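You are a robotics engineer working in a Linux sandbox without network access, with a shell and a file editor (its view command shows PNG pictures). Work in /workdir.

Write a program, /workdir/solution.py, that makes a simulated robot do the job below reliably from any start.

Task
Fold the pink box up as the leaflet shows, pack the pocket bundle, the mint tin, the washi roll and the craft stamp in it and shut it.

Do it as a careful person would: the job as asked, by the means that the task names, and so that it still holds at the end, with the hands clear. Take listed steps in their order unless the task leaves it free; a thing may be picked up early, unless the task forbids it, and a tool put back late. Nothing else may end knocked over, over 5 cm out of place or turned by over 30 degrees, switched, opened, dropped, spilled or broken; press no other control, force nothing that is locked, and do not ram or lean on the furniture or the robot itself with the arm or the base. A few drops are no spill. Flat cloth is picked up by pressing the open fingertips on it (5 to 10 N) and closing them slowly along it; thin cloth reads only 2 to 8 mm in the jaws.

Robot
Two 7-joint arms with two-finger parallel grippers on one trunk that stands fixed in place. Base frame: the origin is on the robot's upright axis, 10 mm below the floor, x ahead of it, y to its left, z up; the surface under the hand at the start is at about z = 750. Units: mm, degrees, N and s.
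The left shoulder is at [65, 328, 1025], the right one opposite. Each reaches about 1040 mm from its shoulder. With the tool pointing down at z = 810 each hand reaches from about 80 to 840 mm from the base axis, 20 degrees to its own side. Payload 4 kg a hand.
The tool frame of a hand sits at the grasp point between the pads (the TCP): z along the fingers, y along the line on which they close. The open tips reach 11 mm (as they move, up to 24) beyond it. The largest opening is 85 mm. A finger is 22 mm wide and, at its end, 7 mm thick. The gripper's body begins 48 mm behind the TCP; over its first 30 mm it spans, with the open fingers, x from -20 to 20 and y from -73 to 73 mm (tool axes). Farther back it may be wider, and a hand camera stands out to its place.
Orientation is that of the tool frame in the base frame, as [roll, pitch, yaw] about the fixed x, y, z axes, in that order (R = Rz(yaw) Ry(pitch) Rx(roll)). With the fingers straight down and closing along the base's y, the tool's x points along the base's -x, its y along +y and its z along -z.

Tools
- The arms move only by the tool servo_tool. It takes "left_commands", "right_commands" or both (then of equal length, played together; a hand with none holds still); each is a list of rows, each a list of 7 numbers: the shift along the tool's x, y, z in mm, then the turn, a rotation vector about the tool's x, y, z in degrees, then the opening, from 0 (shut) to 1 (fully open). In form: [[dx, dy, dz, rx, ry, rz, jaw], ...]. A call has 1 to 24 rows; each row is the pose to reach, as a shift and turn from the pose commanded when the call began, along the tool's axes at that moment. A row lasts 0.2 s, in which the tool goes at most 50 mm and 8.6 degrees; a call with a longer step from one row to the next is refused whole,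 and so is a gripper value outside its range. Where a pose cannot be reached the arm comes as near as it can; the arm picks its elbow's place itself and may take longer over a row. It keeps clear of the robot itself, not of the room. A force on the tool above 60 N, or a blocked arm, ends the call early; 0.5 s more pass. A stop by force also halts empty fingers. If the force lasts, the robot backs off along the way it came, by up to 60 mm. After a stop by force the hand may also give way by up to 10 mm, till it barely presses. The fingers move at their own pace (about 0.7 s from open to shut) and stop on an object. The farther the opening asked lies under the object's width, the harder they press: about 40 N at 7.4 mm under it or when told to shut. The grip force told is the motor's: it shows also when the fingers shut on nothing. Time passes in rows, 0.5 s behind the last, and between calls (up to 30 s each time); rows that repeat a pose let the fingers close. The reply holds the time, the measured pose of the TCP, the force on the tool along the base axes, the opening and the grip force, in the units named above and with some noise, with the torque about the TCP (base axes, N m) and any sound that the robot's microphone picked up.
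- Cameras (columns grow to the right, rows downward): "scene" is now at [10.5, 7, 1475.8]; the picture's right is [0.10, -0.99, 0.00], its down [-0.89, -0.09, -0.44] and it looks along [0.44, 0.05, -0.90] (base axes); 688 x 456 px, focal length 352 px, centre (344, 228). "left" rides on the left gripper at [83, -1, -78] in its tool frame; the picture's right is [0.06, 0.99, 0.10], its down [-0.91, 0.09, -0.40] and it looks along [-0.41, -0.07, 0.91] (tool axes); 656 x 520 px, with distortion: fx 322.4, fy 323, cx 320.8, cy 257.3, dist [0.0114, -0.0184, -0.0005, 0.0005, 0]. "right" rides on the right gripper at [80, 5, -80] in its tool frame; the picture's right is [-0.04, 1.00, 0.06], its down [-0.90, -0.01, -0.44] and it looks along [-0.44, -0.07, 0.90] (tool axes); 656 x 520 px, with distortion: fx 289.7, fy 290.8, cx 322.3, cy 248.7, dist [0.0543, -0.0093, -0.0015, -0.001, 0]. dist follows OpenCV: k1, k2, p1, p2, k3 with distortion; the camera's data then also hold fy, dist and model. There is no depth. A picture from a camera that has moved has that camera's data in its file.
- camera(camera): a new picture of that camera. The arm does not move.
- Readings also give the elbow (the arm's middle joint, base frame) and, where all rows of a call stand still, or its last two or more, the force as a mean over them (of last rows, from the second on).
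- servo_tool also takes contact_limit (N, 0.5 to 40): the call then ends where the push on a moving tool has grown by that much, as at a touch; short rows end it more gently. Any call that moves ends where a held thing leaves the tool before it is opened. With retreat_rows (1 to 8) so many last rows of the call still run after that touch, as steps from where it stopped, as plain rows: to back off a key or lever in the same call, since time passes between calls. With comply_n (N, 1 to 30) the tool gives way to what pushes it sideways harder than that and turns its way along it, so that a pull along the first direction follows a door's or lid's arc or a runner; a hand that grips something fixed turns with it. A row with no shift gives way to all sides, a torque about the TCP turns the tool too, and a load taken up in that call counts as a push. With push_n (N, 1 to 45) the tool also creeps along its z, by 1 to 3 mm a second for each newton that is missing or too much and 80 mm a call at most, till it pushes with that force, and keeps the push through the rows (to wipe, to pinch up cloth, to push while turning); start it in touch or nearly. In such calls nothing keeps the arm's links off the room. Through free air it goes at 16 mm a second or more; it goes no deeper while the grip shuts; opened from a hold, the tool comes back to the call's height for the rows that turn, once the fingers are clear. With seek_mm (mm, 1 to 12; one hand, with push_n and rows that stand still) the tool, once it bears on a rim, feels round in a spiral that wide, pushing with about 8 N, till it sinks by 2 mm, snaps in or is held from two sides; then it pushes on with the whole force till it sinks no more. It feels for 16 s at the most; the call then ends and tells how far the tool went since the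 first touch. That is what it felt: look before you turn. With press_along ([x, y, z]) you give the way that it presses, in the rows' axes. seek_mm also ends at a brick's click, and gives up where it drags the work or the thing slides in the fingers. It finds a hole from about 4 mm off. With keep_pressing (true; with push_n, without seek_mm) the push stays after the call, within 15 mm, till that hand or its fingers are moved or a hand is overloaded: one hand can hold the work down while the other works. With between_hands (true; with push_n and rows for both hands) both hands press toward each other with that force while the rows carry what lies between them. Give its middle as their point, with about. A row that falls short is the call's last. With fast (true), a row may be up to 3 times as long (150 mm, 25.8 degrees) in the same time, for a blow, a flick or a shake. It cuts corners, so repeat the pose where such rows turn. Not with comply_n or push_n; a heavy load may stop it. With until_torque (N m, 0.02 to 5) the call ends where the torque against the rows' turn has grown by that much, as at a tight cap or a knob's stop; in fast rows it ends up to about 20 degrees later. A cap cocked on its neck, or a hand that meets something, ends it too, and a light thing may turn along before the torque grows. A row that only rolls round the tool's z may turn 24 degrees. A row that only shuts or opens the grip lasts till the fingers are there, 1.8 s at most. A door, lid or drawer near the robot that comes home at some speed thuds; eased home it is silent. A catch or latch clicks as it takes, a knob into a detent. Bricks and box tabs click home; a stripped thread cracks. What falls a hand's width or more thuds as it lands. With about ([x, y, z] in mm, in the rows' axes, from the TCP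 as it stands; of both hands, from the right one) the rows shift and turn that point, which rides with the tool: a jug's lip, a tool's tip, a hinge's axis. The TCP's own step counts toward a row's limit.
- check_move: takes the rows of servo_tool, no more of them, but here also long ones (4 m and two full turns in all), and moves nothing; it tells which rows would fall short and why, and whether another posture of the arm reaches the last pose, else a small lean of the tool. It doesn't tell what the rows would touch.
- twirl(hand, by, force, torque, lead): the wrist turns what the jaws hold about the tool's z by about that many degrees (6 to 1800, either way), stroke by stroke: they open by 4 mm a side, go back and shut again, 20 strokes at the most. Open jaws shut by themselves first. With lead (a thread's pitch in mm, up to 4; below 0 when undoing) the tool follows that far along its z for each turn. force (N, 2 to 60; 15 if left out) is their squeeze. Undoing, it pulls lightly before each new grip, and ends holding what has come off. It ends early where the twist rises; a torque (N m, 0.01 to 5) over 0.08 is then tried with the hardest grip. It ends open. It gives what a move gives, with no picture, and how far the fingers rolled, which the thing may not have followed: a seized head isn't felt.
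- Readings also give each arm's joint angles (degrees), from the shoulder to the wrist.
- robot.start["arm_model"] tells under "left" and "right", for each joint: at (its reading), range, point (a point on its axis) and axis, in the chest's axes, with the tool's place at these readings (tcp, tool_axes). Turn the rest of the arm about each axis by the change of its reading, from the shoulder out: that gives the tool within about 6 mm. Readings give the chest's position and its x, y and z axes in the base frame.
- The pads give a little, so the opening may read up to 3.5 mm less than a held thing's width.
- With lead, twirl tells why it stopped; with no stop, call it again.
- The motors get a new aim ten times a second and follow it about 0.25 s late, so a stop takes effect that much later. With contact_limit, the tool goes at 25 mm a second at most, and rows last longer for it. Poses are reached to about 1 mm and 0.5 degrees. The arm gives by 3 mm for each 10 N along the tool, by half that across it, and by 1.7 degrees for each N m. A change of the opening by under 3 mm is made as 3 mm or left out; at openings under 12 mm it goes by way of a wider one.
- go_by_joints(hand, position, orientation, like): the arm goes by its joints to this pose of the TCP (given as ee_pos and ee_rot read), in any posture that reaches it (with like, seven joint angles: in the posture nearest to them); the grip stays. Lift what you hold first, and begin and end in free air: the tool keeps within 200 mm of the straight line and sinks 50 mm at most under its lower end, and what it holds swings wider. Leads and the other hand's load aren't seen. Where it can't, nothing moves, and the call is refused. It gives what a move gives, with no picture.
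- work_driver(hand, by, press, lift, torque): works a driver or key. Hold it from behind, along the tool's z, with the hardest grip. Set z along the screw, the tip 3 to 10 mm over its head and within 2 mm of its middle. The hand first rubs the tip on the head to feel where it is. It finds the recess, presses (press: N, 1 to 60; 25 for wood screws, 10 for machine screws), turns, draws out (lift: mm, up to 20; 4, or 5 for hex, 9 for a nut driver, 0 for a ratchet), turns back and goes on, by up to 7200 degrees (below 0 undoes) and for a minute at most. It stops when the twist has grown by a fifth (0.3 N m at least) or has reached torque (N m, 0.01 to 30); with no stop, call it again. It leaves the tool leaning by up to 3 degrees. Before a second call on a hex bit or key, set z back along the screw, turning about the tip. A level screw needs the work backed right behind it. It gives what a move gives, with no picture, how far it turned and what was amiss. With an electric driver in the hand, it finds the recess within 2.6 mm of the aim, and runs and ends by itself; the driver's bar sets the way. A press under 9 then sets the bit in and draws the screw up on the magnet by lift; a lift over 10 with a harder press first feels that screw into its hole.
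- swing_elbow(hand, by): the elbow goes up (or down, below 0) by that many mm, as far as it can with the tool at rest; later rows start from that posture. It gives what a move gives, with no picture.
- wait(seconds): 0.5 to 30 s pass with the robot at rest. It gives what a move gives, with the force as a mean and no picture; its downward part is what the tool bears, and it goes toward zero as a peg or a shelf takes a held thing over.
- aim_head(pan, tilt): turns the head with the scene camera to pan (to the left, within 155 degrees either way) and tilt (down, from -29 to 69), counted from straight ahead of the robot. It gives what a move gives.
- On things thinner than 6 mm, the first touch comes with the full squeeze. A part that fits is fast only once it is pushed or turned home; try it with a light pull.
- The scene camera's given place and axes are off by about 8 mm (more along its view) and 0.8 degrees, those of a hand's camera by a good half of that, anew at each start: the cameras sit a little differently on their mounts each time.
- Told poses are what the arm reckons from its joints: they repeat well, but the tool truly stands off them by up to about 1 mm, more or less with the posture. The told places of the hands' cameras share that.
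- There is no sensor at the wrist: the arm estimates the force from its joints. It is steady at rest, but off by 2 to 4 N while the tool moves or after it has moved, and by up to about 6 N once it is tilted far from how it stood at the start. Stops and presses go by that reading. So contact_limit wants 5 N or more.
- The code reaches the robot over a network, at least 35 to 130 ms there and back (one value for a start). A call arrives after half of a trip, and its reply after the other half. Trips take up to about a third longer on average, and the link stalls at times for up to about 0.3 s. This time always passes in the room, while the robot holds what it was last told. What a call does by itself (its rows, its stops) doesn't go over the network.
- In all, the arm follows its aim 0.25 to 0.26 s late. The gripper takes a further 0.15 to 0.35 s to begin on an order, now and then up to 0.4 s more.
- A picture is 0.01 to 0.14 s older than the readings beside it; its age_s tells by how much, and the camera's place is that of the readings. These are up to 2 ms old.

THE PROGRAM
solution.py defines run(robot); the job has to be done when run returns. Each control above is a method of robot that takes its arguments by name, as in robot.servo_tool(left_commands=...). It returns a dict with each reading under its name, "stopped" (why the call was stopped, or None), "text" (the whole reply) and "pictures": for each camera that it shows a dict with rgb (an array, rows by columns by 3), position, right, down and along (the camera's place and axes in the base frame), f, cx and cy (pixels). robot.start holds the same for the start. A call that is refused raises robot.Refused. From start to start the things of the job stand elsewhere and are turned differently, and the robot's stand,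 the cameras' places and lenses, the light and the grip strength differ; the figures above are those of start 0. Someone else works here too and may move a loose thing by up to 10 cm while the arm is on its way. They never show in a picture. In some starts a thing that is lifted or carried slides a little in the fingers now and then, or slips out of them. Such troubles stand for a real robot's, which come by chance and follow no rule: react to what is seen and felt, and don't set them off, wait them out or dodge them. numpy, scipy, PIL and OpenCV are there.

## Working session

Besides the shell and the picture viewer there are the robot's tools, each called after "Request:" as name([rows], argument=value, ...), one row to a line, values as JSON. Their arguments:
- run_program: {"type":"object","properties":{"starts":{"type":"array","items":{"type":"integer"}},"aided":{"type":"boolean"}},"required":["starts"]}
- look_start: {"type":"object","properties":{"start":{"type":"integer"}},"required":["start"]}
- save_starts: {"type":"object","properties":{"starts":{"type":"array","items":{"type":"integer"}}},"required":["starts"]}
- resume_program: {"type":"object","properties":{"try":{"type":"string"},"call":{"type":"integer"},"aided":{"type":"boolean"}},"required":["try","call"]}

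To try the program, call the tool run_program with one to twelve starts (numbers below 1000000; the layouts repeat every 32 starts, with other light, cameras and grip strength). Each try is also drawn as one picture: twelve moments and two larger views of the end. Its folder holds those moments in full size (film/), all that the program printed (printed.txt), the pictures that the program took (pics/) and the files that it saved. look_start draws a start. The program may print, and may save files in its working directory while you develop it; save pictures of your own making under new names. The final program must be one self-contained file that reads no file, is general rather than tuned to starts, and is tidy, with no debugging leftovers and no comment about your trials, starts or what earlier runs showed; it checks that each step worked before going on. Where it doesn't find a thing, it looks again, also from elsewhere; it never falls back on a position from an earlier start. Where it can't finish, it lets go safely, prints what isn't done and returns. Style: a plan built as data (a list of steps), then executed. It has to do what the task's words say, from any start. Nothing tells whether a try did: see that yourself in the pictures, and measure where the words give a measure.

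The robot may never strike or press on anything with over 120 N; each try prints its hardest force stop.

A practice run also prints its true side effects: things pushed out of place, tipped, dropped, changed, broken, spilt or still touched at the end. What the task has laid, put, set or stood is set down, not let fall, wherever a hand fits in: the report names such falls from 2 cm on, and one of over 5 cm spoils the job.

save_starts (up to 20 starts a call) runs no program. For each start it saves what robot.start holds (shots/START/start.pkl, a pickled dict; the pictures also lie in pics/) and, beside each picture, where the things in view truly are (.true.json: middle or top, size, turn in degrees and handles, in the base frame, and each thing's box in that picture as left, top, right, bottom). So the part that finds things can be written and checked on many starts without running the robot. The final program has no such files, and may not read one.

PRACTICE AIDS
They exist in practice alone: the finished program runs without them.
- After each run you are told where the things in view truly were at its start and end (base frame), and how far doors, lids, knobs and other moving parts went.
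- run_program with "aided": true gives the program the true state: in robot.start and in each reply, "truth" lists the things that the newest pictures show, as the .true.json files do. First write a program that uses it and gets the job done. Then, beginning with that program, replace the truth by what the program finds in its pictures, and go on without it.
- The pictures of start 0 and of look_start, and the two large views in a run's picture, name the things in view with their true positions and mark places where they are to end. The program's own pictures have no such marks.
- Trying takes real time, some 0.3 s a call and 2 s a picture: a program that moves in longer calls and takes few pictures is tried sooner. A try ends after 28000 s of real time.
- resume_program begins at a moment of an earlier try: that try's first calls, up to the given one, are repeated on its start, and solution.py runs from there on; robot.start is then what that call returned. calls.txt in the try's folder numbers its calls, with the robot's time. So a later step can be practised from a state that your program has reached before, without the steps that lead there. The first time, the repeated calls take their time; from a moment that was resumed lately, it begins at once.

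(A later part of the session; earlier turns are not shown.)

```bash
cd /workdir && cat src/1_model.py src/2_arms.py
```

```text
"""Folds the pink mailer box as its leaflet shows, packs the four things in it and shuts it.

One hand pins the card to the table while a fingertip of the other creases a panel past its
spring-back. A hinged model of the box is fitted to the pictures before and after every stroke.

Box frame: origin on the table under the middle of the box's floor, +Y toward the front wall
(the robot's left), +X away from the robot, Z up. Units: mm, degrees, N and s.
"""
from collections import namedtuple
from itertools import combinations, product

import cv2
import numpy as np
from scipy.ndimage import map_coordinates
from scipy.optimize import least_squares
from scipy.spatial.transform import Rotation


class Failed(Exception):
    """A move or a check didn't go as it should."""


# ---------------------------------------------------------------- geometry

X, Y, Z = np.eye(3)


def vec(*values):
    return np.array(values, float)


def sin(degrees):
    return np.sin(np.radians(degrees))


def cos(degrees):
    return np.cos(np.radians(degrees))


def norm(v):
    return np.linalg.norm(v, axis=-1)


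def unit(v):
    return v / np.maximum(norm(v), 1e-9)[..., None]


def turn(rotation_vector):
    return cv2.Rodrigues(np.radians(rotation_vector))[0]


def yaw_of(direction):
    return np.degrees(np.arctan2(direction[1], direction[0]))


def turn_between(a, b):
    """The rotation vector from axes a to axes b, along a."""
    return np.degrees(Rotation.from_matrix(a.T @ b).as_rotvec())


def span(first, last, step):
    return np.linspace(first, last, int(np.ceil(abs(last - first) / step)) + 1)


def down(yaw=0, lean_x=0, lean_y=0):
    """Axes of a hand that points down, yawed, with its body leaning toward +X and +Y."""
    return turn(vec(-lean_y, lean_x, 0)) @ turn(yaw * Z) @ np.diag([1., -1., -1.])


# ---------------------------------------------------------------- the box

CARD = 3.0
RIM = 52.0                    # height of the folded box
SIDES = {'near': -1, 'far': 1}
Panel = namedtuple('Panel', 'parent hinge out length outline')


def cut_out_blank():
    """The panels as they lie flat. Each outline begins and ends on the panel's hinge."""
    def mirrored(*half):
        return list(half) + [(-x, y) for x, y in reversed(half)]

    table = {
        'floor': (None, (0, 0), (0, 1), 76.5, mirrored((81.5, -76.6), (81.5, 76.5))),
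        'front wall': ('floor', (0, 76.5), (0, 1), 49.1, mirrored((81.5, 76.5), (81.5, 125.6))),
        'wall top': ('front wall', (0, 125.6), (0, 1), 6.8, mirrored((78, 125.6), (78, 132.4))),
        'inner wall': ('wall top', (0, 132.4), (0, 1), 47, mirrored((78, 132.4), (76.2, 178.8))),
        'back wall': ('floor', (0, -76.6), (0, -1), 49.1, mirrored((81.5, -76.6), (81.5, -125.7))),
        'lid': ('back wall', (0, -125.7), (0, -1), 143.3, mirrored((77.2, -125.7), (77.2, -269))),
        'flap': ('lid', (0, -269), (0, -1), 41, mirrored((72, -269), (61, -310))),
    }
    for side, s in SIDES.items():
        def on_side(*points):
            return [(s * x, y) for x, y in points]

        table[side + ' side'] = ('floor', (s * 81.5, 0), (s, 0), 49,
                                 on_side((81.5, -73.3), (130.5, -73.3), (130.5, 73.3), (81.5, 73.3)))
        table[side + ' front ear'] = (side + ' side', (s * 106, 73.3), (0, 1), 58.7,
                                      on_side((84, 73.3), (84, 132.6), (118.5, 132.6), (128.6, 112), (128.6, 73.3)))
        table[side + ' back ear'] = (side + ' side', (s * 106, -73.3), (0, -1), 55.7,
                                     on_side((84, -73.3), (84, -129.7), (118.7, -129.7), (128.6, -110), (128.6, -73.3)))
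        table[side + ' wing'] = ('lid', (s * 77.2, -200), (s, 0), 41,
                                 on_side((77.2, -131), (91, -136.5), (101.5, -146.5), (110, -160), (118.2, -180),
                                         (118.2, -248), (77.2, -263)))
    return {name: Panel(parent, vec(*hinge, CARD / 2), vec(*out, 0), length, np.array(outline, float))
            for name, (parent, hinge, out, length, outline) in table.items()}


PANELS = cut_out_blank()


class Box:
    """Where the box lies and how far each of its panels is folded."""

    def __init__(self, origin=(0, 0, 0), yaw=0.0, angles=None):
        self.origin = vec(*origin)
        self.yaw = yaw
        self.angles = {**dict.fromkeys(PANELS, 0.0), **(angles or {})}

    @property
    def axes(self):
        return turn(self.yaw * Z)

    def to_base(self, points):
        return self.origin + np.asarray(points, float) @ self.axes.T

    def from_base(self, points):
        return (np.asarray(points, float) - self.origin) @ self.axes

    def folded(self, angles):
        return Box(self.origin, self.yaw, {**self.angles, **angles})

    def frames(self):
        """For each panel, the axes and the shift that take the flat blank's points to the base frame."""
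        frames = {}
        for name, panel in PANELS.items():
            axes, shift = frames[panel.parent] if panel.parent else (self.axes, self.origin)
            fold = turn(vec(panel.out[1], -panel.out[0], 0) * self.angles[name])
            frames[name] = axes @ fold, shift + axes @ (panel.hinge - fold @ panel.hinge)
        return frames


# ---------------------------------------------------------------- the arms

HANDS = {'left': 1, 'right': -1}
OTHER = {'left': 'right', 'right': 'left'}
WIDEST = 85.0
FINGER = 11.0                 # half the width of a fingertip
HAND_LENGTH = 310.0           # from the wrist to the shut fingertips
ELBOW_UP = [0, 20, 0, 90, 0, 70, 0]

# A waypoint in the box frame: the middle between the fingertips, the hand's axes, the opening,
# the force to bear there, the longest row on the way and the least number of rows.
Way = namedtuple('Way', 'tip axes gap force stride rows', defaults=(None, None, None, (0, 0, 0), None, 1))


def tip_reach(gap):
    """How far the fingertips stand beyond the TCP at this opening."""
    return np.sqrt(57.5 ** 2 - (np.clip(gap, 0, WIDEST) / 2 - 5.7) ** 2) - 33.2


class Arms:
    """Moves the fingertips along waypoints, and bears forces through the give of the arms."""

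    def __init__(self, robot, box):
        self.robot = robot
        self.box = box
        self.reading = robot.start
        self.model = robot.start['arm_model']
        self.aim = {hand: (*self.pose(hand), min(self.gap(hand), WIDEST)) for hand in HANDS}
        self.shoulders = {hand: self.joints(hand)[0][1] for hand in HANDS}
        self.carrying = None          # the waypoint at which a held thing was picked up

    def pose(self, hand):
        axes = Rotation.from_euler('xyz', self.reading[hand + '_ee_rot'], degrees=True).as_matrix()
        return vec(*self.reading[hand + '_ee_pos']), axes

    def gap(self, hand):
        return self.reading[hand + '_finger_gap']

    def grips(self, hand):
        return self.gap(hand) > self.aim[hand][2] + 1.5

    def tip(self, hand):
        tcp, axes = self.pose(hand)
        return self.box.from_base(tcp + axes[:, 2] * tip_reach(self.gap(hand)))

    def force(self, hand):
        return vec(*self.reading[hand + '_force']) @ self.box.axes

    def joints(self, hand):
        """A point on each joint's axis and that axis, in the base frame."""
        model = self.model[hand]
        axes, shift = np.array(self.reading['chest axes']).T, vec(*self.reading['chest position'])
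        points, directions = [], []
        for point, axis, at, now in zip(model['point'], model['axis'], model['at'],
                                        self.reading[hand + '_joint angles']):
            point, axis = vec(*point), unit(vec(*axis))
            points.append(axes @ point + shift)
            directions.append(axes @ axis)
            bend = turn(axis * (now - at))
            shift, axes = shift + axes @ (point - bend @ point), axes @ bend
        return np.array(points), np.array(directions)

    def give(self, hand):
        """The matrix of how far the fingertips yield to a force (mm/N, base axes)."""
        points, directions = self.joints(hand)
        tcp, axes = self.pose(hand)
        along = axes[:, 2]
        jacobian = np.cross(directions, tcp + 24 * along - points).T / 1000
        in_joints = jacobian @ np.diag([1.1] * 4 + [1.5] * 3) @ jacobian.T
        return in_joints + 0.15 * np.eye(3) + 0.16 * np.outer(along, along)

    def stretch(self, hand, tip, axes):
        """The way from the shoulder to the wrist, in the box frame, with the hand at this pose."""
        return tip - HAND_LENGTH * axes[:, 2] - self.box.from_base(self.shoulders[hand])

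    def within_reach(self, hand, tip, axes):
        """These axes, leant about the fingertips where the arm would be stretched or folded too far."""
        for _ in range(3):
            arm = self.stretch(hand, tip, axes)
            excess = norm(arm) - np.clip(norm(arm), 260, 722)
            axes = turn(np.degrees(np.cross(axes[:, 2], unit(arm)) * excess / HAND_LENGTH)) @ axes
        return axes

    def rows(self, hand, ways, stride=45):
        give, frame = self.give(hand), self.box.axes
        tcp, axes, gap = self.aim[hand]
        rows = []
        for way in ways:
            way = way if isinstance(way, Way) else Way(way)
            next_tcp, next_axes = tcp, axes if way.axes is None else frame @ way.axes
            gap = gap if way.gap is None else way.gap
            if way.tip is not None:
                next_axes = frame @ self.within_reach(hand, way.tip, frame.T @ next_axes)
                next_tcp = self.box.to_base(way.tip) - next_axes[:, 2] * tip_reach(gap) + give @ frame @ way.force
            swing = turn_between(axes, next_axes)
            count = int(np.ceil(max(way.rows, norm(next_tcp - tcp) / (way.stride or stride), norm(swing) / 8)))
            rows += [(tcp + (next_tcp - tcp) * k / count, axes @ turn(swing * k / count), gap)
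                     for k in range(1, count + 1)]
            tcp, axes = next_tcp, next_axes
        return rows

    def play(self, rows, **options):
        """Plays rows for one hand or both. Tells whether they ended early at a touch."""
        while any(rows.values()):
            count = min(24, max(map(len, rows.values())))
            commands = {}
            for hand, own in rows.items():
                tcp, axes, _ = self.aim[hand]
                part = (own + (own[-1:] or [self.aim[hand]]) * count)[:count]
                commands[hand + '_commands'] = [
                    vec(*(p - tcp) @ axes, *turn_between(axes, a), gap / WIDEST).tolist() for p, a, gap in part]
                self.aim[hand] = part[-1]
            self.reading = self.robot.servo_tool(**commands, **options)
            text, stopped = self.reading['text'], self.reading['stopped']
            if stopped and 'held thing left' in text and not self.carrying:
                # Card that slides between the jaws is no loss: both hands go on from that row.
                count = int(text.split('stopped in row ')[1].split()[0].strip(':')) - 1
                rows = {hand: rows.get(hand) or [self.aim[hand]] * (count + 1) for hand in HANDS}
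                self.resync()
            elif stopped:
                self.resync()
                if 'contact_limit' in options and 'held thing left' not in text:
                    return True
                raise Failed(f'a move was stopped ({stopped})')
            elif 'short' in text:
                self.resync(rows)
                raise Failed('an arm fell short of its aim')
            rows = {hand: own[count:] for hand, own in rows.items()}
        return False

    def resync(self, hands=HANDS):
        for hand in hands:
            self.aim[hand] = *self.pose(hand), self.aim[hand][2]

    def go(self, hand, *ways, stride=45, **options):
        return self.play({hand: self.rows(hand, ways, stride)}, **options)

    def go_both(self, left, right):
        self.play({'left': self.rows('left', left), 'right': self.rows('right', right)})

    def way_up(self, hand, height):
        """Takes the load off the hand, then rises straight to this height."""
        tip = self.tip(hand)
        return [Way(tip, stride=8), Way(vec(tip[0], tip[1], max(height, tip[2])))]

    def rise(self, hand, height=90):
        self.go(hand, *self.way_up(hand, height))

    def hop(self, hand, tip, axes=down(), height=90, gap=0):
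        """Up, across at this height, and down to the place."""
        height = max(height, tip[2])
        self.go(hand, *self.way_up(hand, height), Way((tip[0], tip[1], height), axes, gap), Way(tip, stride=30))

    def press(self, hand, force, seconds):
        """Bears a force on what is under the fingertips, and follows as that gives way."""
        for _ in range(seconds):
            self.go(hand, Way(self.tip(hand), force=force, rows=3))

    def wait(self, seconds):
        self.reading = self.robot.wait(seconds=seconds)

    def unwind(self, hand, position):
        """Brings the arm to its elbow-up posture, with the fingers down and the camera ahead."""
        self.reading = self.robot.go_by_joints(hand=hand, position=list(position), orientation=[180, 0, 0],
                                               like=ELBOW_UP)
        self.resync([hand])
```

```bash
cd /workdir && cat src/5_job.py; cat dev/exp_drop.py; cat dev/build.py
```

```text
# ---------------------------------------------------------------- looking, holding and sliding

PARK = vec(380, 370, 1070)
CROSSING = 72                 # height of the fingertips that takes a held thing over the walls


class Job:
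    """The robot with all that it has found out so far."""

    def __init__(self, robot):
        self.robot = robot
        self.box = Box((480, -150, 745))
        self.arms = Arms(robot, self.box)
        self.mounts = {camera: np.zeros(6) for camera in MOUNT_SLACK}
        self.views = []
        self.loose = []               # panels that may have left the table
        self.table = None
        self.spots = []               # rough places of things, from the head's camera
        self.things = {}              # things as a hand's camera last saw them
        self.unpacked = list(KINDS)
        self.may_have_tumbled = False  # of the thing that is being packed
        self.pinned = None

    def view(self, camera):
        picture = self.robot.camera(camera=camera)['pictures'][camera]
        return View(camera, picture, robot_balls(self.arms, camera), self.mounts[camera])

    def believe(self, box):
        self.box.origin, self.box.yaw, self.box.angles = box.origin, box.yaw, box.angles

    def expect(self, angles):
        """Notes about where a stroke has left these panels."""
        self.box.angles.update(angles)
        self.loose += [name for name in angles if name not in self.loose]

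    def fix(self, *panels):
        """Notes that these panels are locked square."""
        self.box.angles.update(dict.fromkeys(panels, 90))
        self.loose = [name for name in self.loose if name not in panels]

    def look(self, *panels, cameras=('scene', 'left', 'right')):
        """Brings the box's place and folds up to date. The named panels may stand at any angle."""
        self.expect({name: self.box.angles[name] for name in panels})
        self.views = views = [self.view(camera) for camera in cameras]

        def settle(box):
            box = fit_box(views, box, self.loose, (12, 5))
            for name in panels:
                box = scan_hinge(views, box, name, span(-30 if 'ear' in name else 0, 126, 3))
            return fit_box(views, box, self.loose, (5, 2))

        box = settle(self.box)
        if support(views, box) < 0.75:
            moved = settle(search_box(views[0], self.box, 160, range(-60, 61, 3)))
            if support(views, moved) > support(views, box) + 0.1:
                box = moved
        if support(views, box) < 0.55:
            raise Failed("the box isn't seen")
        self.believe(box)
        return [box.angles[name] for name in panels]

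    def survey(self):
        """With both hands out of the way, looks over the box, the table and the things on it."""
        self.pinned = None
        self.arms.go_both(*[self.arms.way_up(hand, 130) + [Way(self.box.from_base(PARK * (1, side, 1)),
                                                               down(-self.box.yaw))]
                            for hand, side in HANDS.items()])
        self.look(cameras=('scene',))
        self.table = survey_table(self.views[0], self.box)
        self.spots = spot_things(self.views[0], self.box, self.table, self.unpacked)

    def stand_by(self, hand, y=None, height=110):
        """Takes a hand off the work to its own side."""
        if self.pinned and self.pinned[0] == hand:
            self.pinned = None
        y = 240 * HANDS[hand] if y is None else y
        self.arms.hop(hand, (np.clip(self.arms.tip(hand)[0], -40, 40), y, height))

    def hover(self, hand, spot, axes, gap=0):
        """Brings a hand over a spot of the box, and follows the box if it has moved meanwhile."""
        for _ in range(3):
            self.arms.hop(hand, spot, axes, CROSSING, gap)
            self.look(cameras=('scene', hand))
            if norm((self.arms.tip(hand) - spot)[:2]) < 15:
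                break
        self.arms.go(hand, Way(spot, axes))

    def pin(self, hand, x, y, axes, force, pull=(0, 0)):
        """Presses the card to the table with shut fingers, already pulling against the other hand's push."""
        arms, spot = self.arms, vec(x, y, CARD)
        if self.pinned == (hand, x, y) and arms.force(hand)[2] > force / 2:
            return
        if norm(arms.tip(OTHER[hand]) - spot) < 230 or self.pinned and self.pinned[0] != hand:
            self.stand_by(OTHER[hand], y - 210 * HANDS[hand])
        self.pinned = None
        self.hover(hand, spot + 80 * Z, axes)
        arms.go(hand, Way(spot + 7 * Z, stride=25), Way(spot, stride=4),
                Way(spot, force=-0.6 * force * Z, stride=5), Way(spot, force=(*pull, -force), stride=5))
        if abs(arms.tip(hand)[2] - CARD) > 5 or arms.force(hand)[2] < force / 2:
            raise Failed("the card isn't pinned")
        self.pinned = hand, x, y

    def check_pin(self):
        hand, x, y = self.pinned
        if norm(self.arms.tip(hand)[:2] - (x, y)) > 12:
            raise Failed('the box slid under the pinning hand')

    def let_go(self):
        """Puts back what is being carried and lifts both hands off the work, as far as that goes."""
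        arms, self.pinned = self.arms, None
        for hand in sorted(HANDS, key=lambda hand: arms.force(hand)[2]):
            try:
                if hand == 'left' and arms.carrying:
                    origin, arms.carrying = arms.carrying, None
                    if arms.grips(hand):
                        arms.hop(hand, origin.tip + 20 * Z, origin.axes, CROSSING, gap=None)
                        arms.go(hand, origin, stride=4, contact_limit=8)
                if arms.gap(hand) > 1.5:
                    arms.go(hand, Way(gap=min(WIDEST, arms.gap(hand) + 10), rows=5))
                arms.rise(hand, 130)
            except (Failed, self.robot.Refused) as trouble:
                print(f'lifting the {hand} hand: {trouble}')


def park_arms(job):
    """Both arms go elbow-up, out of the head's view of the table."""
    arms = job.arms
    for hand, side in HANDS.items():
        park = PARK * (1, side, 1)
        try:
            arms.go(hand, job.box.from_base(park))
        except Failed:
            pass                      # the way by the joints gets round a joint's end
        arms.unwind(hand, park)
    job.robot.aim_head(pan=-8, tilt=55)


def find_blank(job):
    for pan, tilt in ((-25, 50), (15, 50), (-8, 42), (-8, 55)):
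        job.views = [job.view('scene')]
        box = fit_box(job.views, search_box(job.views[0], job.box, 400, range(-180, 180, 4)), height_slack=10)
        if agreement(job.views, box).sum() > 110:
            job.believe(box)
            return job.survey()
        job.robot.aim_head(pan=pan, tilt=tilt)
    raise Failed("the flat box isn't seen")


def work_place(job, side, y_work, y_front, y_best, room_near, room_far):
    """Where the box should lie, and whether it lies well enough already.

    The fingers need table beside the near panel and room before the leaflet beside the far one,
    both at y_work; where not both fit, the given side comes first. The things stay beyond y_front.
    """
    box, table = job.box, job.table
    frame = Box(box.origin, table.yaw)
    goal = frame.from_base((450, y_best, box.origin[2]))
    things = frame.from_base(np.reshape([point for _, point in job.spots], (-1, 3)))
    leftmost = things[things[:, 1] > 0, 1].min(initial=np.inf) - 34 - y_front
    goal[1] = min(goal[1], leftmost - 5)
    edge = frame.from_base(table.edge)[0]
    behind = frame.from_base(table.behind)
    low = edge + room_near
    high = behind[abs(behind[:, 1] - goal[1] - y_work) < 90, 0].min(initial=1000) - room_far
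    if high - low < 16:
        low = low if side == 'near' else max(high - 16, edge + 90)
        high = low + 16
    margin = min((high - low) / 2, 14)
    goal[0] = np.clip(goal[0], low + margin, high - margin)
    good = (low < -y_work * sin(box.yaw - table.yaw) < high and abs(goal[0]) < 30
            and leftmost > -8 and abs(goal[1]) < 25 and abs(box.yaw - table.yaw) < 5)
    return Box(frame.to_base(goal), table.yaw), good


def touch_card(job, hand, x, y):
    """Lowers the shut fingers on flat card and so learns the table's height."""
    arms = job.arms
    arms.hop(hand, (x, y, 28))
    if not arms.go(hand, (x, y, -30), stride=3, contact_limit=7):
        raise Failed("the card isn't felt")
    for _ in range(5):
        arms.go(hand, Way((x, y, arms.tip(hand)[2]), force=-9 * Z, rows=3))
        if arms.force(hand)[2] > 4:
            job.box.origin[2] += arms.tip(hand)[2] - CARD
            return
    raise Failed("the card isn't felt")


def slide_blank(job, side):
    """Drags the blank under a fingertip of each hand to where both can work on it."""
    arms, box = job.arms, job.box
    for _ in range(7):
        goal, good = work_place(job, side, 0, 210, -90, 150, 212)
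        if good:
            return
        # The fingers slip a little on the card, so they go farther than it should.
        swing, shift = 1.15 * np.clip(goal.yaw - box.yaw, -50, 50), 1.1 * box.from_base(goal.origin)
        grips = {'left': (vec(-30, 155, CARD), down(0, -10, 18)),
                 'right': (vec(np.clip(swing, -30, 40), -170, CARD), down())}
        touch_card(job, 'right', *grips['right'][0][:2])
        arms.hop('left', grips['left'][0] + 7 * Z, grips['left'][1])
        strokes = []
        for grip, axes in grips.values():
            force = 4 * unit(turn(swing * Z) @ grip + shift - grip) - 10 * Z
            strokes.append([Way(grip, force=-10 * Z, rows=4)] + [
                Way(turn(part * swing * Z) @ grip + part * shift, turn(part * swing * Z) @ axes, force=force)
                for part in span(0, 1, 10 / (3 * abs(swing) + norm(shift)))])
        arms.go_both(*strokes)
        job.believe(Box((*goal.origin[:2], box.origin[2]), box.yaw + swing / 1.15, box.angles))
        job.survey()
    raise Failed("the blank doesn't follow the fingers")


def calibrate_cameras(job):
    """Finds the cameras' errors from pictures of the flat blank, with the table's height known by touch."""
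    arms, views, heights = job.arms, [], []
    for hand, side in HANDS.items():
        touch_card(job, hand, 0, 50 * side)
        heights.append(job.box.origin[2])
        for x, height, yaw in ((0, 90, 80), (0, 90, -80), (-50, 170, 0)):
            arms.hop(hand, (x, 50 * side, height), down(yaw * side))
            views.append(job.view(hand))
        arms.go(hand, job.box.from_base(PARK * (1, side, 1)))
    job.box.origin[2] = np.mean(heights)
    mounts = {camera: mount.copy() for camera, mount in job.mounts.items()}
    job.look(cameras=('scene',))
    scene, = job.views
    box = max((fit_box(views[2::3], Box(job.box.origin + 20 * way, job.box.yaw), reaches=(30, 15, 5))
               for way in (X, Y, -X, -Y)), key=lambda box: support(views, box))
    box = fit_box(views, box, reaches=(12, 6, 3, 2), mounts=mounts)
    mounts['scene'][:3] += (box.origin - job.box.origin) @ scene.axes
    box = fit_box(views + [scene], box, reaches=(10, 4, 2), mounts=mounts)
    if min(support([view], box) for view in views + [scene]) < 0.7:
        raise Failed("the cameras don't agree")
    job.mounts = mounts
    job.believe(box)
    job.survey()


# dev only: let each thing fall somewhere along its carry
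import random
_set=set_in_box; _dropped={}
def set_in_box(job,name,grip):
    if _dropped.get(name,0)>=DROPS: return _set(job,name,grip)
    _dropped[name]=_dropped.get(name,0)+1
    rnd=random.Random(int(job.box.origin[0]*1000)+len(name)+SEED); A=job.arms; play=A.play
    def fake(rows,**o):
        del A.play; r=rows['left']; r=r+r[-1:]*4; P=[job.box.from_base(p) for p,a,g in r]
        O=[job.box.from_base(t.centre) for t in other_things(job,name)]
        hard=lambda p:35<p[1]<95 or any(norm((p-o)[:2])<40 for o in O)
        K=list(range(3,len(r)-4)); k=rnd.choices(K,[6 if hard(P[k+1]) else 1 for k in K])[0]
        r=r[:k]+[(p,a,grip.width+8) for p,a,g in r[k:k+2]]; r+=r[-1:]*3
        play({'left':r}); print(f'DROP {name} row {k} at',fmt(P[k+1]))
        play({'left':[(*r[-1][:2],grip.width-7)]*4}); raise Failed('dev drop')
    A.play=fake
    _set(job,name,grip)
_seek=seek
def seek(job,name):
    try: return _seek(job,name)
    finally:
        t=job.robot.T.get(name)
        if t: print('TRUE',name,fmt(job.box.from_base(t['centre'])),'yaw',round(t['yaw']-job.box.yaw),'tilt',t.get('tilt'))
_pack=pack
def pack2(job,name):
    for _ in range(DROPS+2):
        try: return _pack(job,name)
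        except (Failed,job.robot.Refused) as e:
            if 'dev drop' not in str(e): print('pack',name,e)
            job.let_go()
            if "isn't" in str(e): break
    print('GAVE UP',name)
PLAN[:]=[(t,pack2 if f is _pack else f,*a) for t,f,*a in PLAN]
DROPS=1; SEED=0
#!/usr/bin/env python3
# build.py final | [last=N] [cheat=1] [res=RUN:STEP] [tries=N] [extra=file]
import sys,glob,pickle,base64
a=dict(x.split('=') if '=' in x else (x,1) for x in sys.argv[1:])
s=''.join(open(f).read() for f in sorted(glob.glob('/workdir/src/[0-9]*.py')))
if 'final' not in a:
    st=None
    if 'res' in a:
        r,k=a['res'].split(':'); d=glob.glob('/workdir/runs/%03d_start%s'%(int(r.split('.')[0]),(r.split('.')+['*'])[1]))[0]; b=pickle.load(open(d+'/rec.pkl','rb'))['states'][int(k)]
        st=base64.b64encode(b); print('resume',d.split('/')[-1],'call',pickle.loads(b)['n'])
    s+=open('/workdir/dev/wrap.py').read()+f"STATE={st!r}\nLAST={a.get('last')}\nCHEAT={a.get('cheat',0)}\n"+(f"TRIES={a['tries']}\n" if 'tries' in a else '')
    if 'extra' in a: s+=open(a['extra']).read()
compile(s,'s','exec'); open('/workdir/solution.py','w').write(s)
```

```bash
cd /workdir && cat src/3_view.py; ls dev; ls -d runs* tries* 2>/dev/null | head; ls
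```

```text
# ---------------------------------------------------------------- pictures

MOUNT_SLACK = {'scene': (8, 8, 12, 0.8, 0.8, 0.8), **dict.fromkeys(HANDS, (4, 4, 6, 0.5, 0.5, 0.5))}


def blur(image, sigma):
    return cv2.GaussianBlur(image.astype(np.float32), (0, 0), sigma)


def robot_balls(arms, camera):
    """Centres and radii of balls that cover what this camera may see of the robot."""
    balls = []
    for hand in HANDS:
        tcp, axes = arms.pose(hand)
        gap = arms.gap(hand)
        parts = [(0, side * out, up, radius) for side in (-1, 1) for out, up, radius in (
            (gap / 2 + 3, 8, 17), (gap / 2 + 8, 28, 20), (gap / 2 + 18, 50, 24), (gap / 4 + 30, 72, 28),
            (45, 92, 30), (10, 85, 30))] + [(0, 0, 125, 47)]
        if hand != camera:
            parts += [(83, 0, 104, 38), (55, 0, 200, 58)] + [(0, 0, up, 54) for up in (170, 215, 260)]
            joints = arms.joints(hand)[0]
            for a, b in ((1, 3), (3, 5)):
                balls += [(*centre, 68) for centre in np.linspace(joints[a], joints[b], 8)]
        balls += [(*(tcp + axes @ (x, y, tip_reach(gap) - up)), radius) for x, y, up, radius in parts]
    return np.array(balls)


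class View:
    """A picture with its camera. The mount is the camera's error: a shift and a turn in its own axes."""

    def __init__(self, camera, picture, balls, mount):
        self.camera = camera
        self.picture = picture
        self.balls = balls
        self.colour = np.log(blur(picture['rgb'], 0.7) + 8)
        self.pink = self.colour @ np.float32([0.5, -1.5, 1])
        self.red = self.colour[..., 0] - self.colour[..., 1]
        self.remount(mount)

    def remount(self, mount):
        told = np.array([self.picture[axis] for axis in ('right', 'down', 'along')], float).T
        self.position = vec(*self.picture['position']) + told @ mount[:3]
        self.axes = told @ turn(mount[3:])

    def project(self, points):
        lens = self.picture
        local = (points - self.position) @ self.axes
        x, y = (local[..., k] / np.maximum(local[..., 2], 1) for k in (0, 1))
        k1, k2, p1, p2, k3 = lens.get('dist', np.zeros(5))
        r2 = np.minimum(x * x + y * y, 3)
        radial = 1 + r2 * (k1 + r2 * (k2 + r2 * k3))
        u = x * radial + 2 * p1 * x * y + p2 * (r2 + 2 * x * x)
        v = y * radial + 2 * p2 * x * y + p1 * (r2 + 2 * y * y)
        return np.stack([u * lens['f'] + lens['cx'], v * lens.get('fy', lens['f']) + lens['cy']], -1)

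    @staticmethod
    def sample(image, pixels):
        return cv2.remap(image, pixels.astype(np.float32), None, cv2.INTER_LINEAR, borderMode=cv2.BORDER_REPLICATE)

    def sees(self, points):
        """Which points lie in the picture and not behind the robot."""
        pixels = self.project(points)
        seen = ((pixels > 5) & (pixels < np.array(self.pink.shape[::-1]) - 6)).all(-1)
        rays, depth = unit(points - self.position), norm(points - self.position)
        for *centre, radius in self.balls:
            to_ball = centre - self.position
            along = rays @ to_ball
            seen &= (to_ball @ to_ball - along ** 2 > radius ** 2) | (along < 0) | (along > depth + radius)
        return seen

    def on_level(self, points, height):
        """Where the rays through these points meet a level plane."""
        rays = points - self.position
        return self.position + rays * ((height - self.position[2]) / np.minimum(rays[..., 2], -1))[..., None]


class Map:
    """A view redrawn from straight above, on a level square. Rows run along x, columns along y."""

    def __init__(self, view, centre, radius, step):
        self.view, self.step = view, step
        ticks = np.arange(-radius, radius + step / 2, step)
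        self.points = centre + ticks[:, None, None] * X + ticks[None, :, None] * Y
        pixels = view.project(self.points)
        self.colour = view.sample(view.colour, pixels)
        self.pink = view.sample(view.pink, pixels)
        self.seen = view.sees(self.points)

    def covered_by(self, box):
        mask = np.zeros(self.pink.shape, np.uint8)
        for name, (axes, shift) in box.frames().items():
            corners = np.insert(PANELS[name].outline, 2, CARD, 1) @ axes.T + shift
            cells = (self.view.on_level(corners, self.points[0, 0, 2]) - self.points[0, 0]) / self.step
            cv2.fillPoly(mask, [np.int32(np.round(cells[:, 1::-1]))], 1)
        return mask > 0

    def grown(self, mask, by):
        return cv2.distanceTransform(np.uint8(~mask), cv2.DIST_L2, 5) <= by / self.step


# ---------------------------------------------------------------- seeing the box

def within(outline, points):
    """Which points lie inside a convex outline."""
    edges = np.roll(outline, -1, 0) - outline
    offsets = points[:, None, :2] - outline
    sides = edges[:, 0] * offsets[..., 1] - edges[:, 1] * offsets[..., 0]
    return (sides >= 0).all(1) | (sides <= 0).all(1)


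def mark_rims(spacing=6):
    """Points along the rims of all panels: panel, place, outward direction, and whether the rim is a cut."""
    marks = []
    for index, panel in enumerate(PANELS.values()):
        joined = [other for name, other in PANELS.items()
                  if name == panel.parent or PANELS.get(other.parent) is panel]
        for a, b in zip(panel.outline, np.roll(panel.outline, -1, 0)):
            out = unit(vec(b[1] - a[1], a[0] - b[0]))
            out *= np.sign(out @ (a - panel.outline.mean(0)))
            for point in np.linspace(a, b, max(3, int(norm(b - a) / spacing) + 1))[1:-1]:
                if point[1] > 175 and 24 < abs(point[0]) < 66:
                    continue          # the inner wall's tabs
                cut = not any(within(other.outline, (point + out)[None])[0] for other in joined)
                marks.append((index, (*point, CARD / 2), (*out, 0), cut))
    return [np.array(column) for column in zip(*marks)]


RIM_PANEL, RIM_POINT, RIM_OUT, RIM_CUT = mark_rims()
Matches = namedtuple('Matches', 'view panel point pixel across strength slack')


def stacked_frames(box):
    return [np.array(part) for part in zip(*box.frames().values())]


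def card_depth(frames, eye, points):
    """How far the rays from the eye through these points go before they meet card."""
    rays, depth = unit(points - eye), np.full(len(points), np.inf)
    for panel, axes, shift in zip(PANELS.values(), *frames):
        start, along = (eye - shift) @ axes, rays @ axes
        distance = (CARD / 2 - start[2]) / np.where(abs(along[:, 2]) < 1e-6, 1e-6, along[:, 2])
        hit = (distance > 0) & within(panel.outline, start + along * distance[:, None])
        depth = np.where(hit, np.minimum(depth, distance), depth)
    return depth


def match_rims(view, box, reach, chosen=slice(None)):
    """Looks for the box's rims within reach (mm) of where they should show.

    Against the table a rim is a drop in pink or red; against more card, a cut is a grey stripe.
    """
    frames = stacked_frames(box)
    panel, flat = RIM_PANEL[chosen], RIM_POINT[chosen]
    axes = frames[0][panel]
    point = np.einsum('nij,nj->ni', axes, flat) + frames[1][panel]
    out, face = np.einsum('nij,nj->ni', axes, RIM_OUT[chosen]), axes[:, :, 2]
    ray, depth = unit(point - view.position), norm(point - view.position)
    along = np.cross(face, out)
    aside = unit(np.cross(ray, along))
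    aside *= np.where((aside * out).sum(1) < 0, -1, 1)[:, None]
    pixel = view.project(point)
    across = unit(view.project(point + along) - pixel)[:, ::-1] * (1, -1)
    scale = ((view.project(point + aside) - pixel) * across).sum(1)
    across, scale = across * np.sign(scale)[:, None], np.maximum(abs(scale), 0.05)

    facing = -(ray * out).sum(1)
    stripe = CARD * np.maximum(facing, 0) * scale * RIM_CUT[chosen]
    probe = aside * ((stripe + 2.5) / scale)[:, None]
    before, inner, outer, beyond = card_depth(
        frames, view.position, np.vstack([point + k * probe for k in (0, -1, 1, 2.2)])).reshape(4, -1)
    on_card = np.isfinite(outer)
    usable = ((before > depth - 4) & np.isfinite(inner) & view.sees(point) & (abs((ray * along).sum(1)) < 0.9)
              & np.where(on_card, (stripe > 0.7) & (outer > depth + 12), np.isinf(beyond)))
    if not usable.any():
        return None
    # The drop shows at the face toward the camera, or a little way into the rim where that is in view.
    toward = -np.sign((ray * face).sum(1))
    lift = toward * np.select([on_card, facing < 0, RIM_CUT[chosen]], [0, 1.5, 0.6], -1.5)
    pixel, flat = view.project(point + face * lift[:, None]), flat + Z * lift[:, None]
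    panel, flat, pixel, across, scale, stripe, on_card = (
        part[usable] for part in (panel, flat, pixel, across, scale, stripe, on_card))

    step = np.maximum(0.5, stripe / 4)
    limit = np.minimum((reach * scale + 1) / step, 60)
    ticks = np.arange(-int(limit.max()) - 9, int(limit.max()) + 10)
    line = pixel[:, None] + (across * step[:, None])[:, None] * ticks[:, None]
    pink, red = view.sample(view.pink, line), view.sample(view.red, line)
    drop = np.hypot(*[np.minimum(np.gradient(cv2.GaussianBlur(profile, (19, 1), 3), axis=1), 0)
                      for profile in (pink, red)])
    red = cv2.GaussianBlur(red, (7, 1), 1)
    dip = np.minimum(np.roll(red, 6, 1), np.roll(red, -6, 1)) - red
    response = np.where(on_card[:, None], dip / np.clip(0.06 * stripe, 0.07, 0.22)[:, None], drop / 0.018)
    best = np.argmax(np.where(abs(ticks) <= limit[:, None], response, -np.inf), 1)
    left, peak, right = (response[np.arange(len(best)), best + k] for k in (-1, 0, 1))
    offset = ticks[best] + np.clip((right - left) / np.maximum(4 * peak - 2 * left - 2 * right, 1e-6), -1, 1)
    return Matches(view, panel, flat, pixel + across * (offset * step)[:, None], across,
                   np.clip(peak, 0, 1), 0.5 + 0.6 * scale)


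def match_all(views, box, reach, chosen=slice(None)):
    return [m for m in (match_rims(view, box, reach, chosen) for view in views) if m is not None]


def agreement(views, box, chosen=slice(None)):
    """For each rim point in view, how well (0 to 1) the pictures bear it out."""
    return np.concatenate([m.strength for m in match_all(views, box, 1, chosen)] + [[]])


def support(views, box):
    """The share of the box's rims that the pictures bear out."""
    strengths = agreement(views, box)
    return strengths.sum() / (len(strengths) + 5)


def rims_of(name):
    """Which rim points belong to a panel or to the panels that hang on it."""
    def hangs(other):
        return other is not None and (other == name or hangs(PANELS[other].parent))

    return np.array([hangs(other) for other in PANELS])[RIM_PANEL]


def scan_hinge(views, box, name, angles):
    """The box with this panel at the angle that the pictures bear out best."""
    rims = rims_of(name)
    return max((box.folded({name: angle}) for angle in angles),
               key=lambda trial: (agreement(views, trial, rims) - 0.4).sum())


def fit_box(views, box, loose=(), reaches=(10, 4, 2), mounts=None, height_slack=0.0):
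    """Fits the box's place and its loose panels to the rims; with mounts, also those cameras."""
    cameras = list(mounts or ())
    slack = vec(30, 30, height_slack, 10, *[8] * len(loose), *[s for name in cameras for s in MOUNT_SLACK[name]])
    first = 4 + len(loose)
    state = np.zeros(len(slack))
    state[first:] = vec(*[value for name in cameras for value in mounts[name]]) / slack[first:]

    def apply(state):
        change = state * slack
        for name, mount in zip(cameras, change[first:].reshape(-1, 6)):
            mounts[name] = mount
        for view in views:
            if view.camera in cameras:
                view.remount(mounts[view.camera])
        angles = {name: box.angles[name] + more for name, more in zip(loose, change[4:])}
        return Box(box.origin + change[:3], box.yaw + change[3], {**box.angles, **angles})

    def misses(state, matches):
        axes, shift = stacked_frames(apply(state))
        parts = [3 * state]
        for m in matches:
            shown = m.view.project(np.einsum('nij,nj->ni', axes[m.panel], m.point) + shift[m.panel])
            miss = ((shown - m.pixel) * m.across).sum(1) / m.slack * (m.strength > 0.6)
            parts.append(np.sign(miss) * np.sqrt(np.log1p(miss ** 2)))
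        return np.concatenate(parts)

    for reach in reaches:
        matches = match_all(views, apply(state), reach)
        state = least_squares(misses, state, args=(matches,), max_nfev=15, ftol=1e-4).x
    return apply(state)


def search_box(view, box, radius, yaws):
    """The place and yaw at which the box's silhouette covers the pink in the picture best."""
    chart = Map(view, box.origin, radius + 330, 4)
    table = np.median(chart.pink[chart.seen & (norm(chart.points - box.origin) < 400)])
    pink = np.where(chart.seen, np.clip(chart.pink - table, 0, 0.5), np.float32(0.15))
    margin = radius // 4
    best, found = -np.inf, box
    for yaw in box.yaw + np.asarray(yaws):
        inside = chart.covered_by(Box(box.origin, yaw, box.angles))
        around = chart.grown(inside, 25) & ~inside
        stencil = np.float32(inside / inside.sum() - around / around.sum())[margin:-margin, margin:-margin]
        _, score, _, (column, row) = cv2.minMaxLoc(cv2.matchTemplate(pink, stencil, cv2.TM_CCORR))
        if score > best:
            best, found = score, Box(box.origin + 4 * vec(row - margin, column - margin, 0), yaw, box.angles)
    return found


L
build.py
cues.py
ed.py
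exp_back.py
exp_close.py
exp_drop.py
exp_roll.py
exp_straddle.py
exp_t1.py
exp_wait.py
exp_wings.py
fin.py
fitc.py
flat.py
flatsum.py
kin.py
lib0.py
lib1.py
lib2.py
lk.py
load.py
log.sh
mont.py
ortho.py
pics.py
relook.py
slots.py
solution_063.py
src_064
surv.py
tab.py
things.py
vis.py
wrap.py
runs
dev
pics
runs
shots
solution.py
src
start0
v
```

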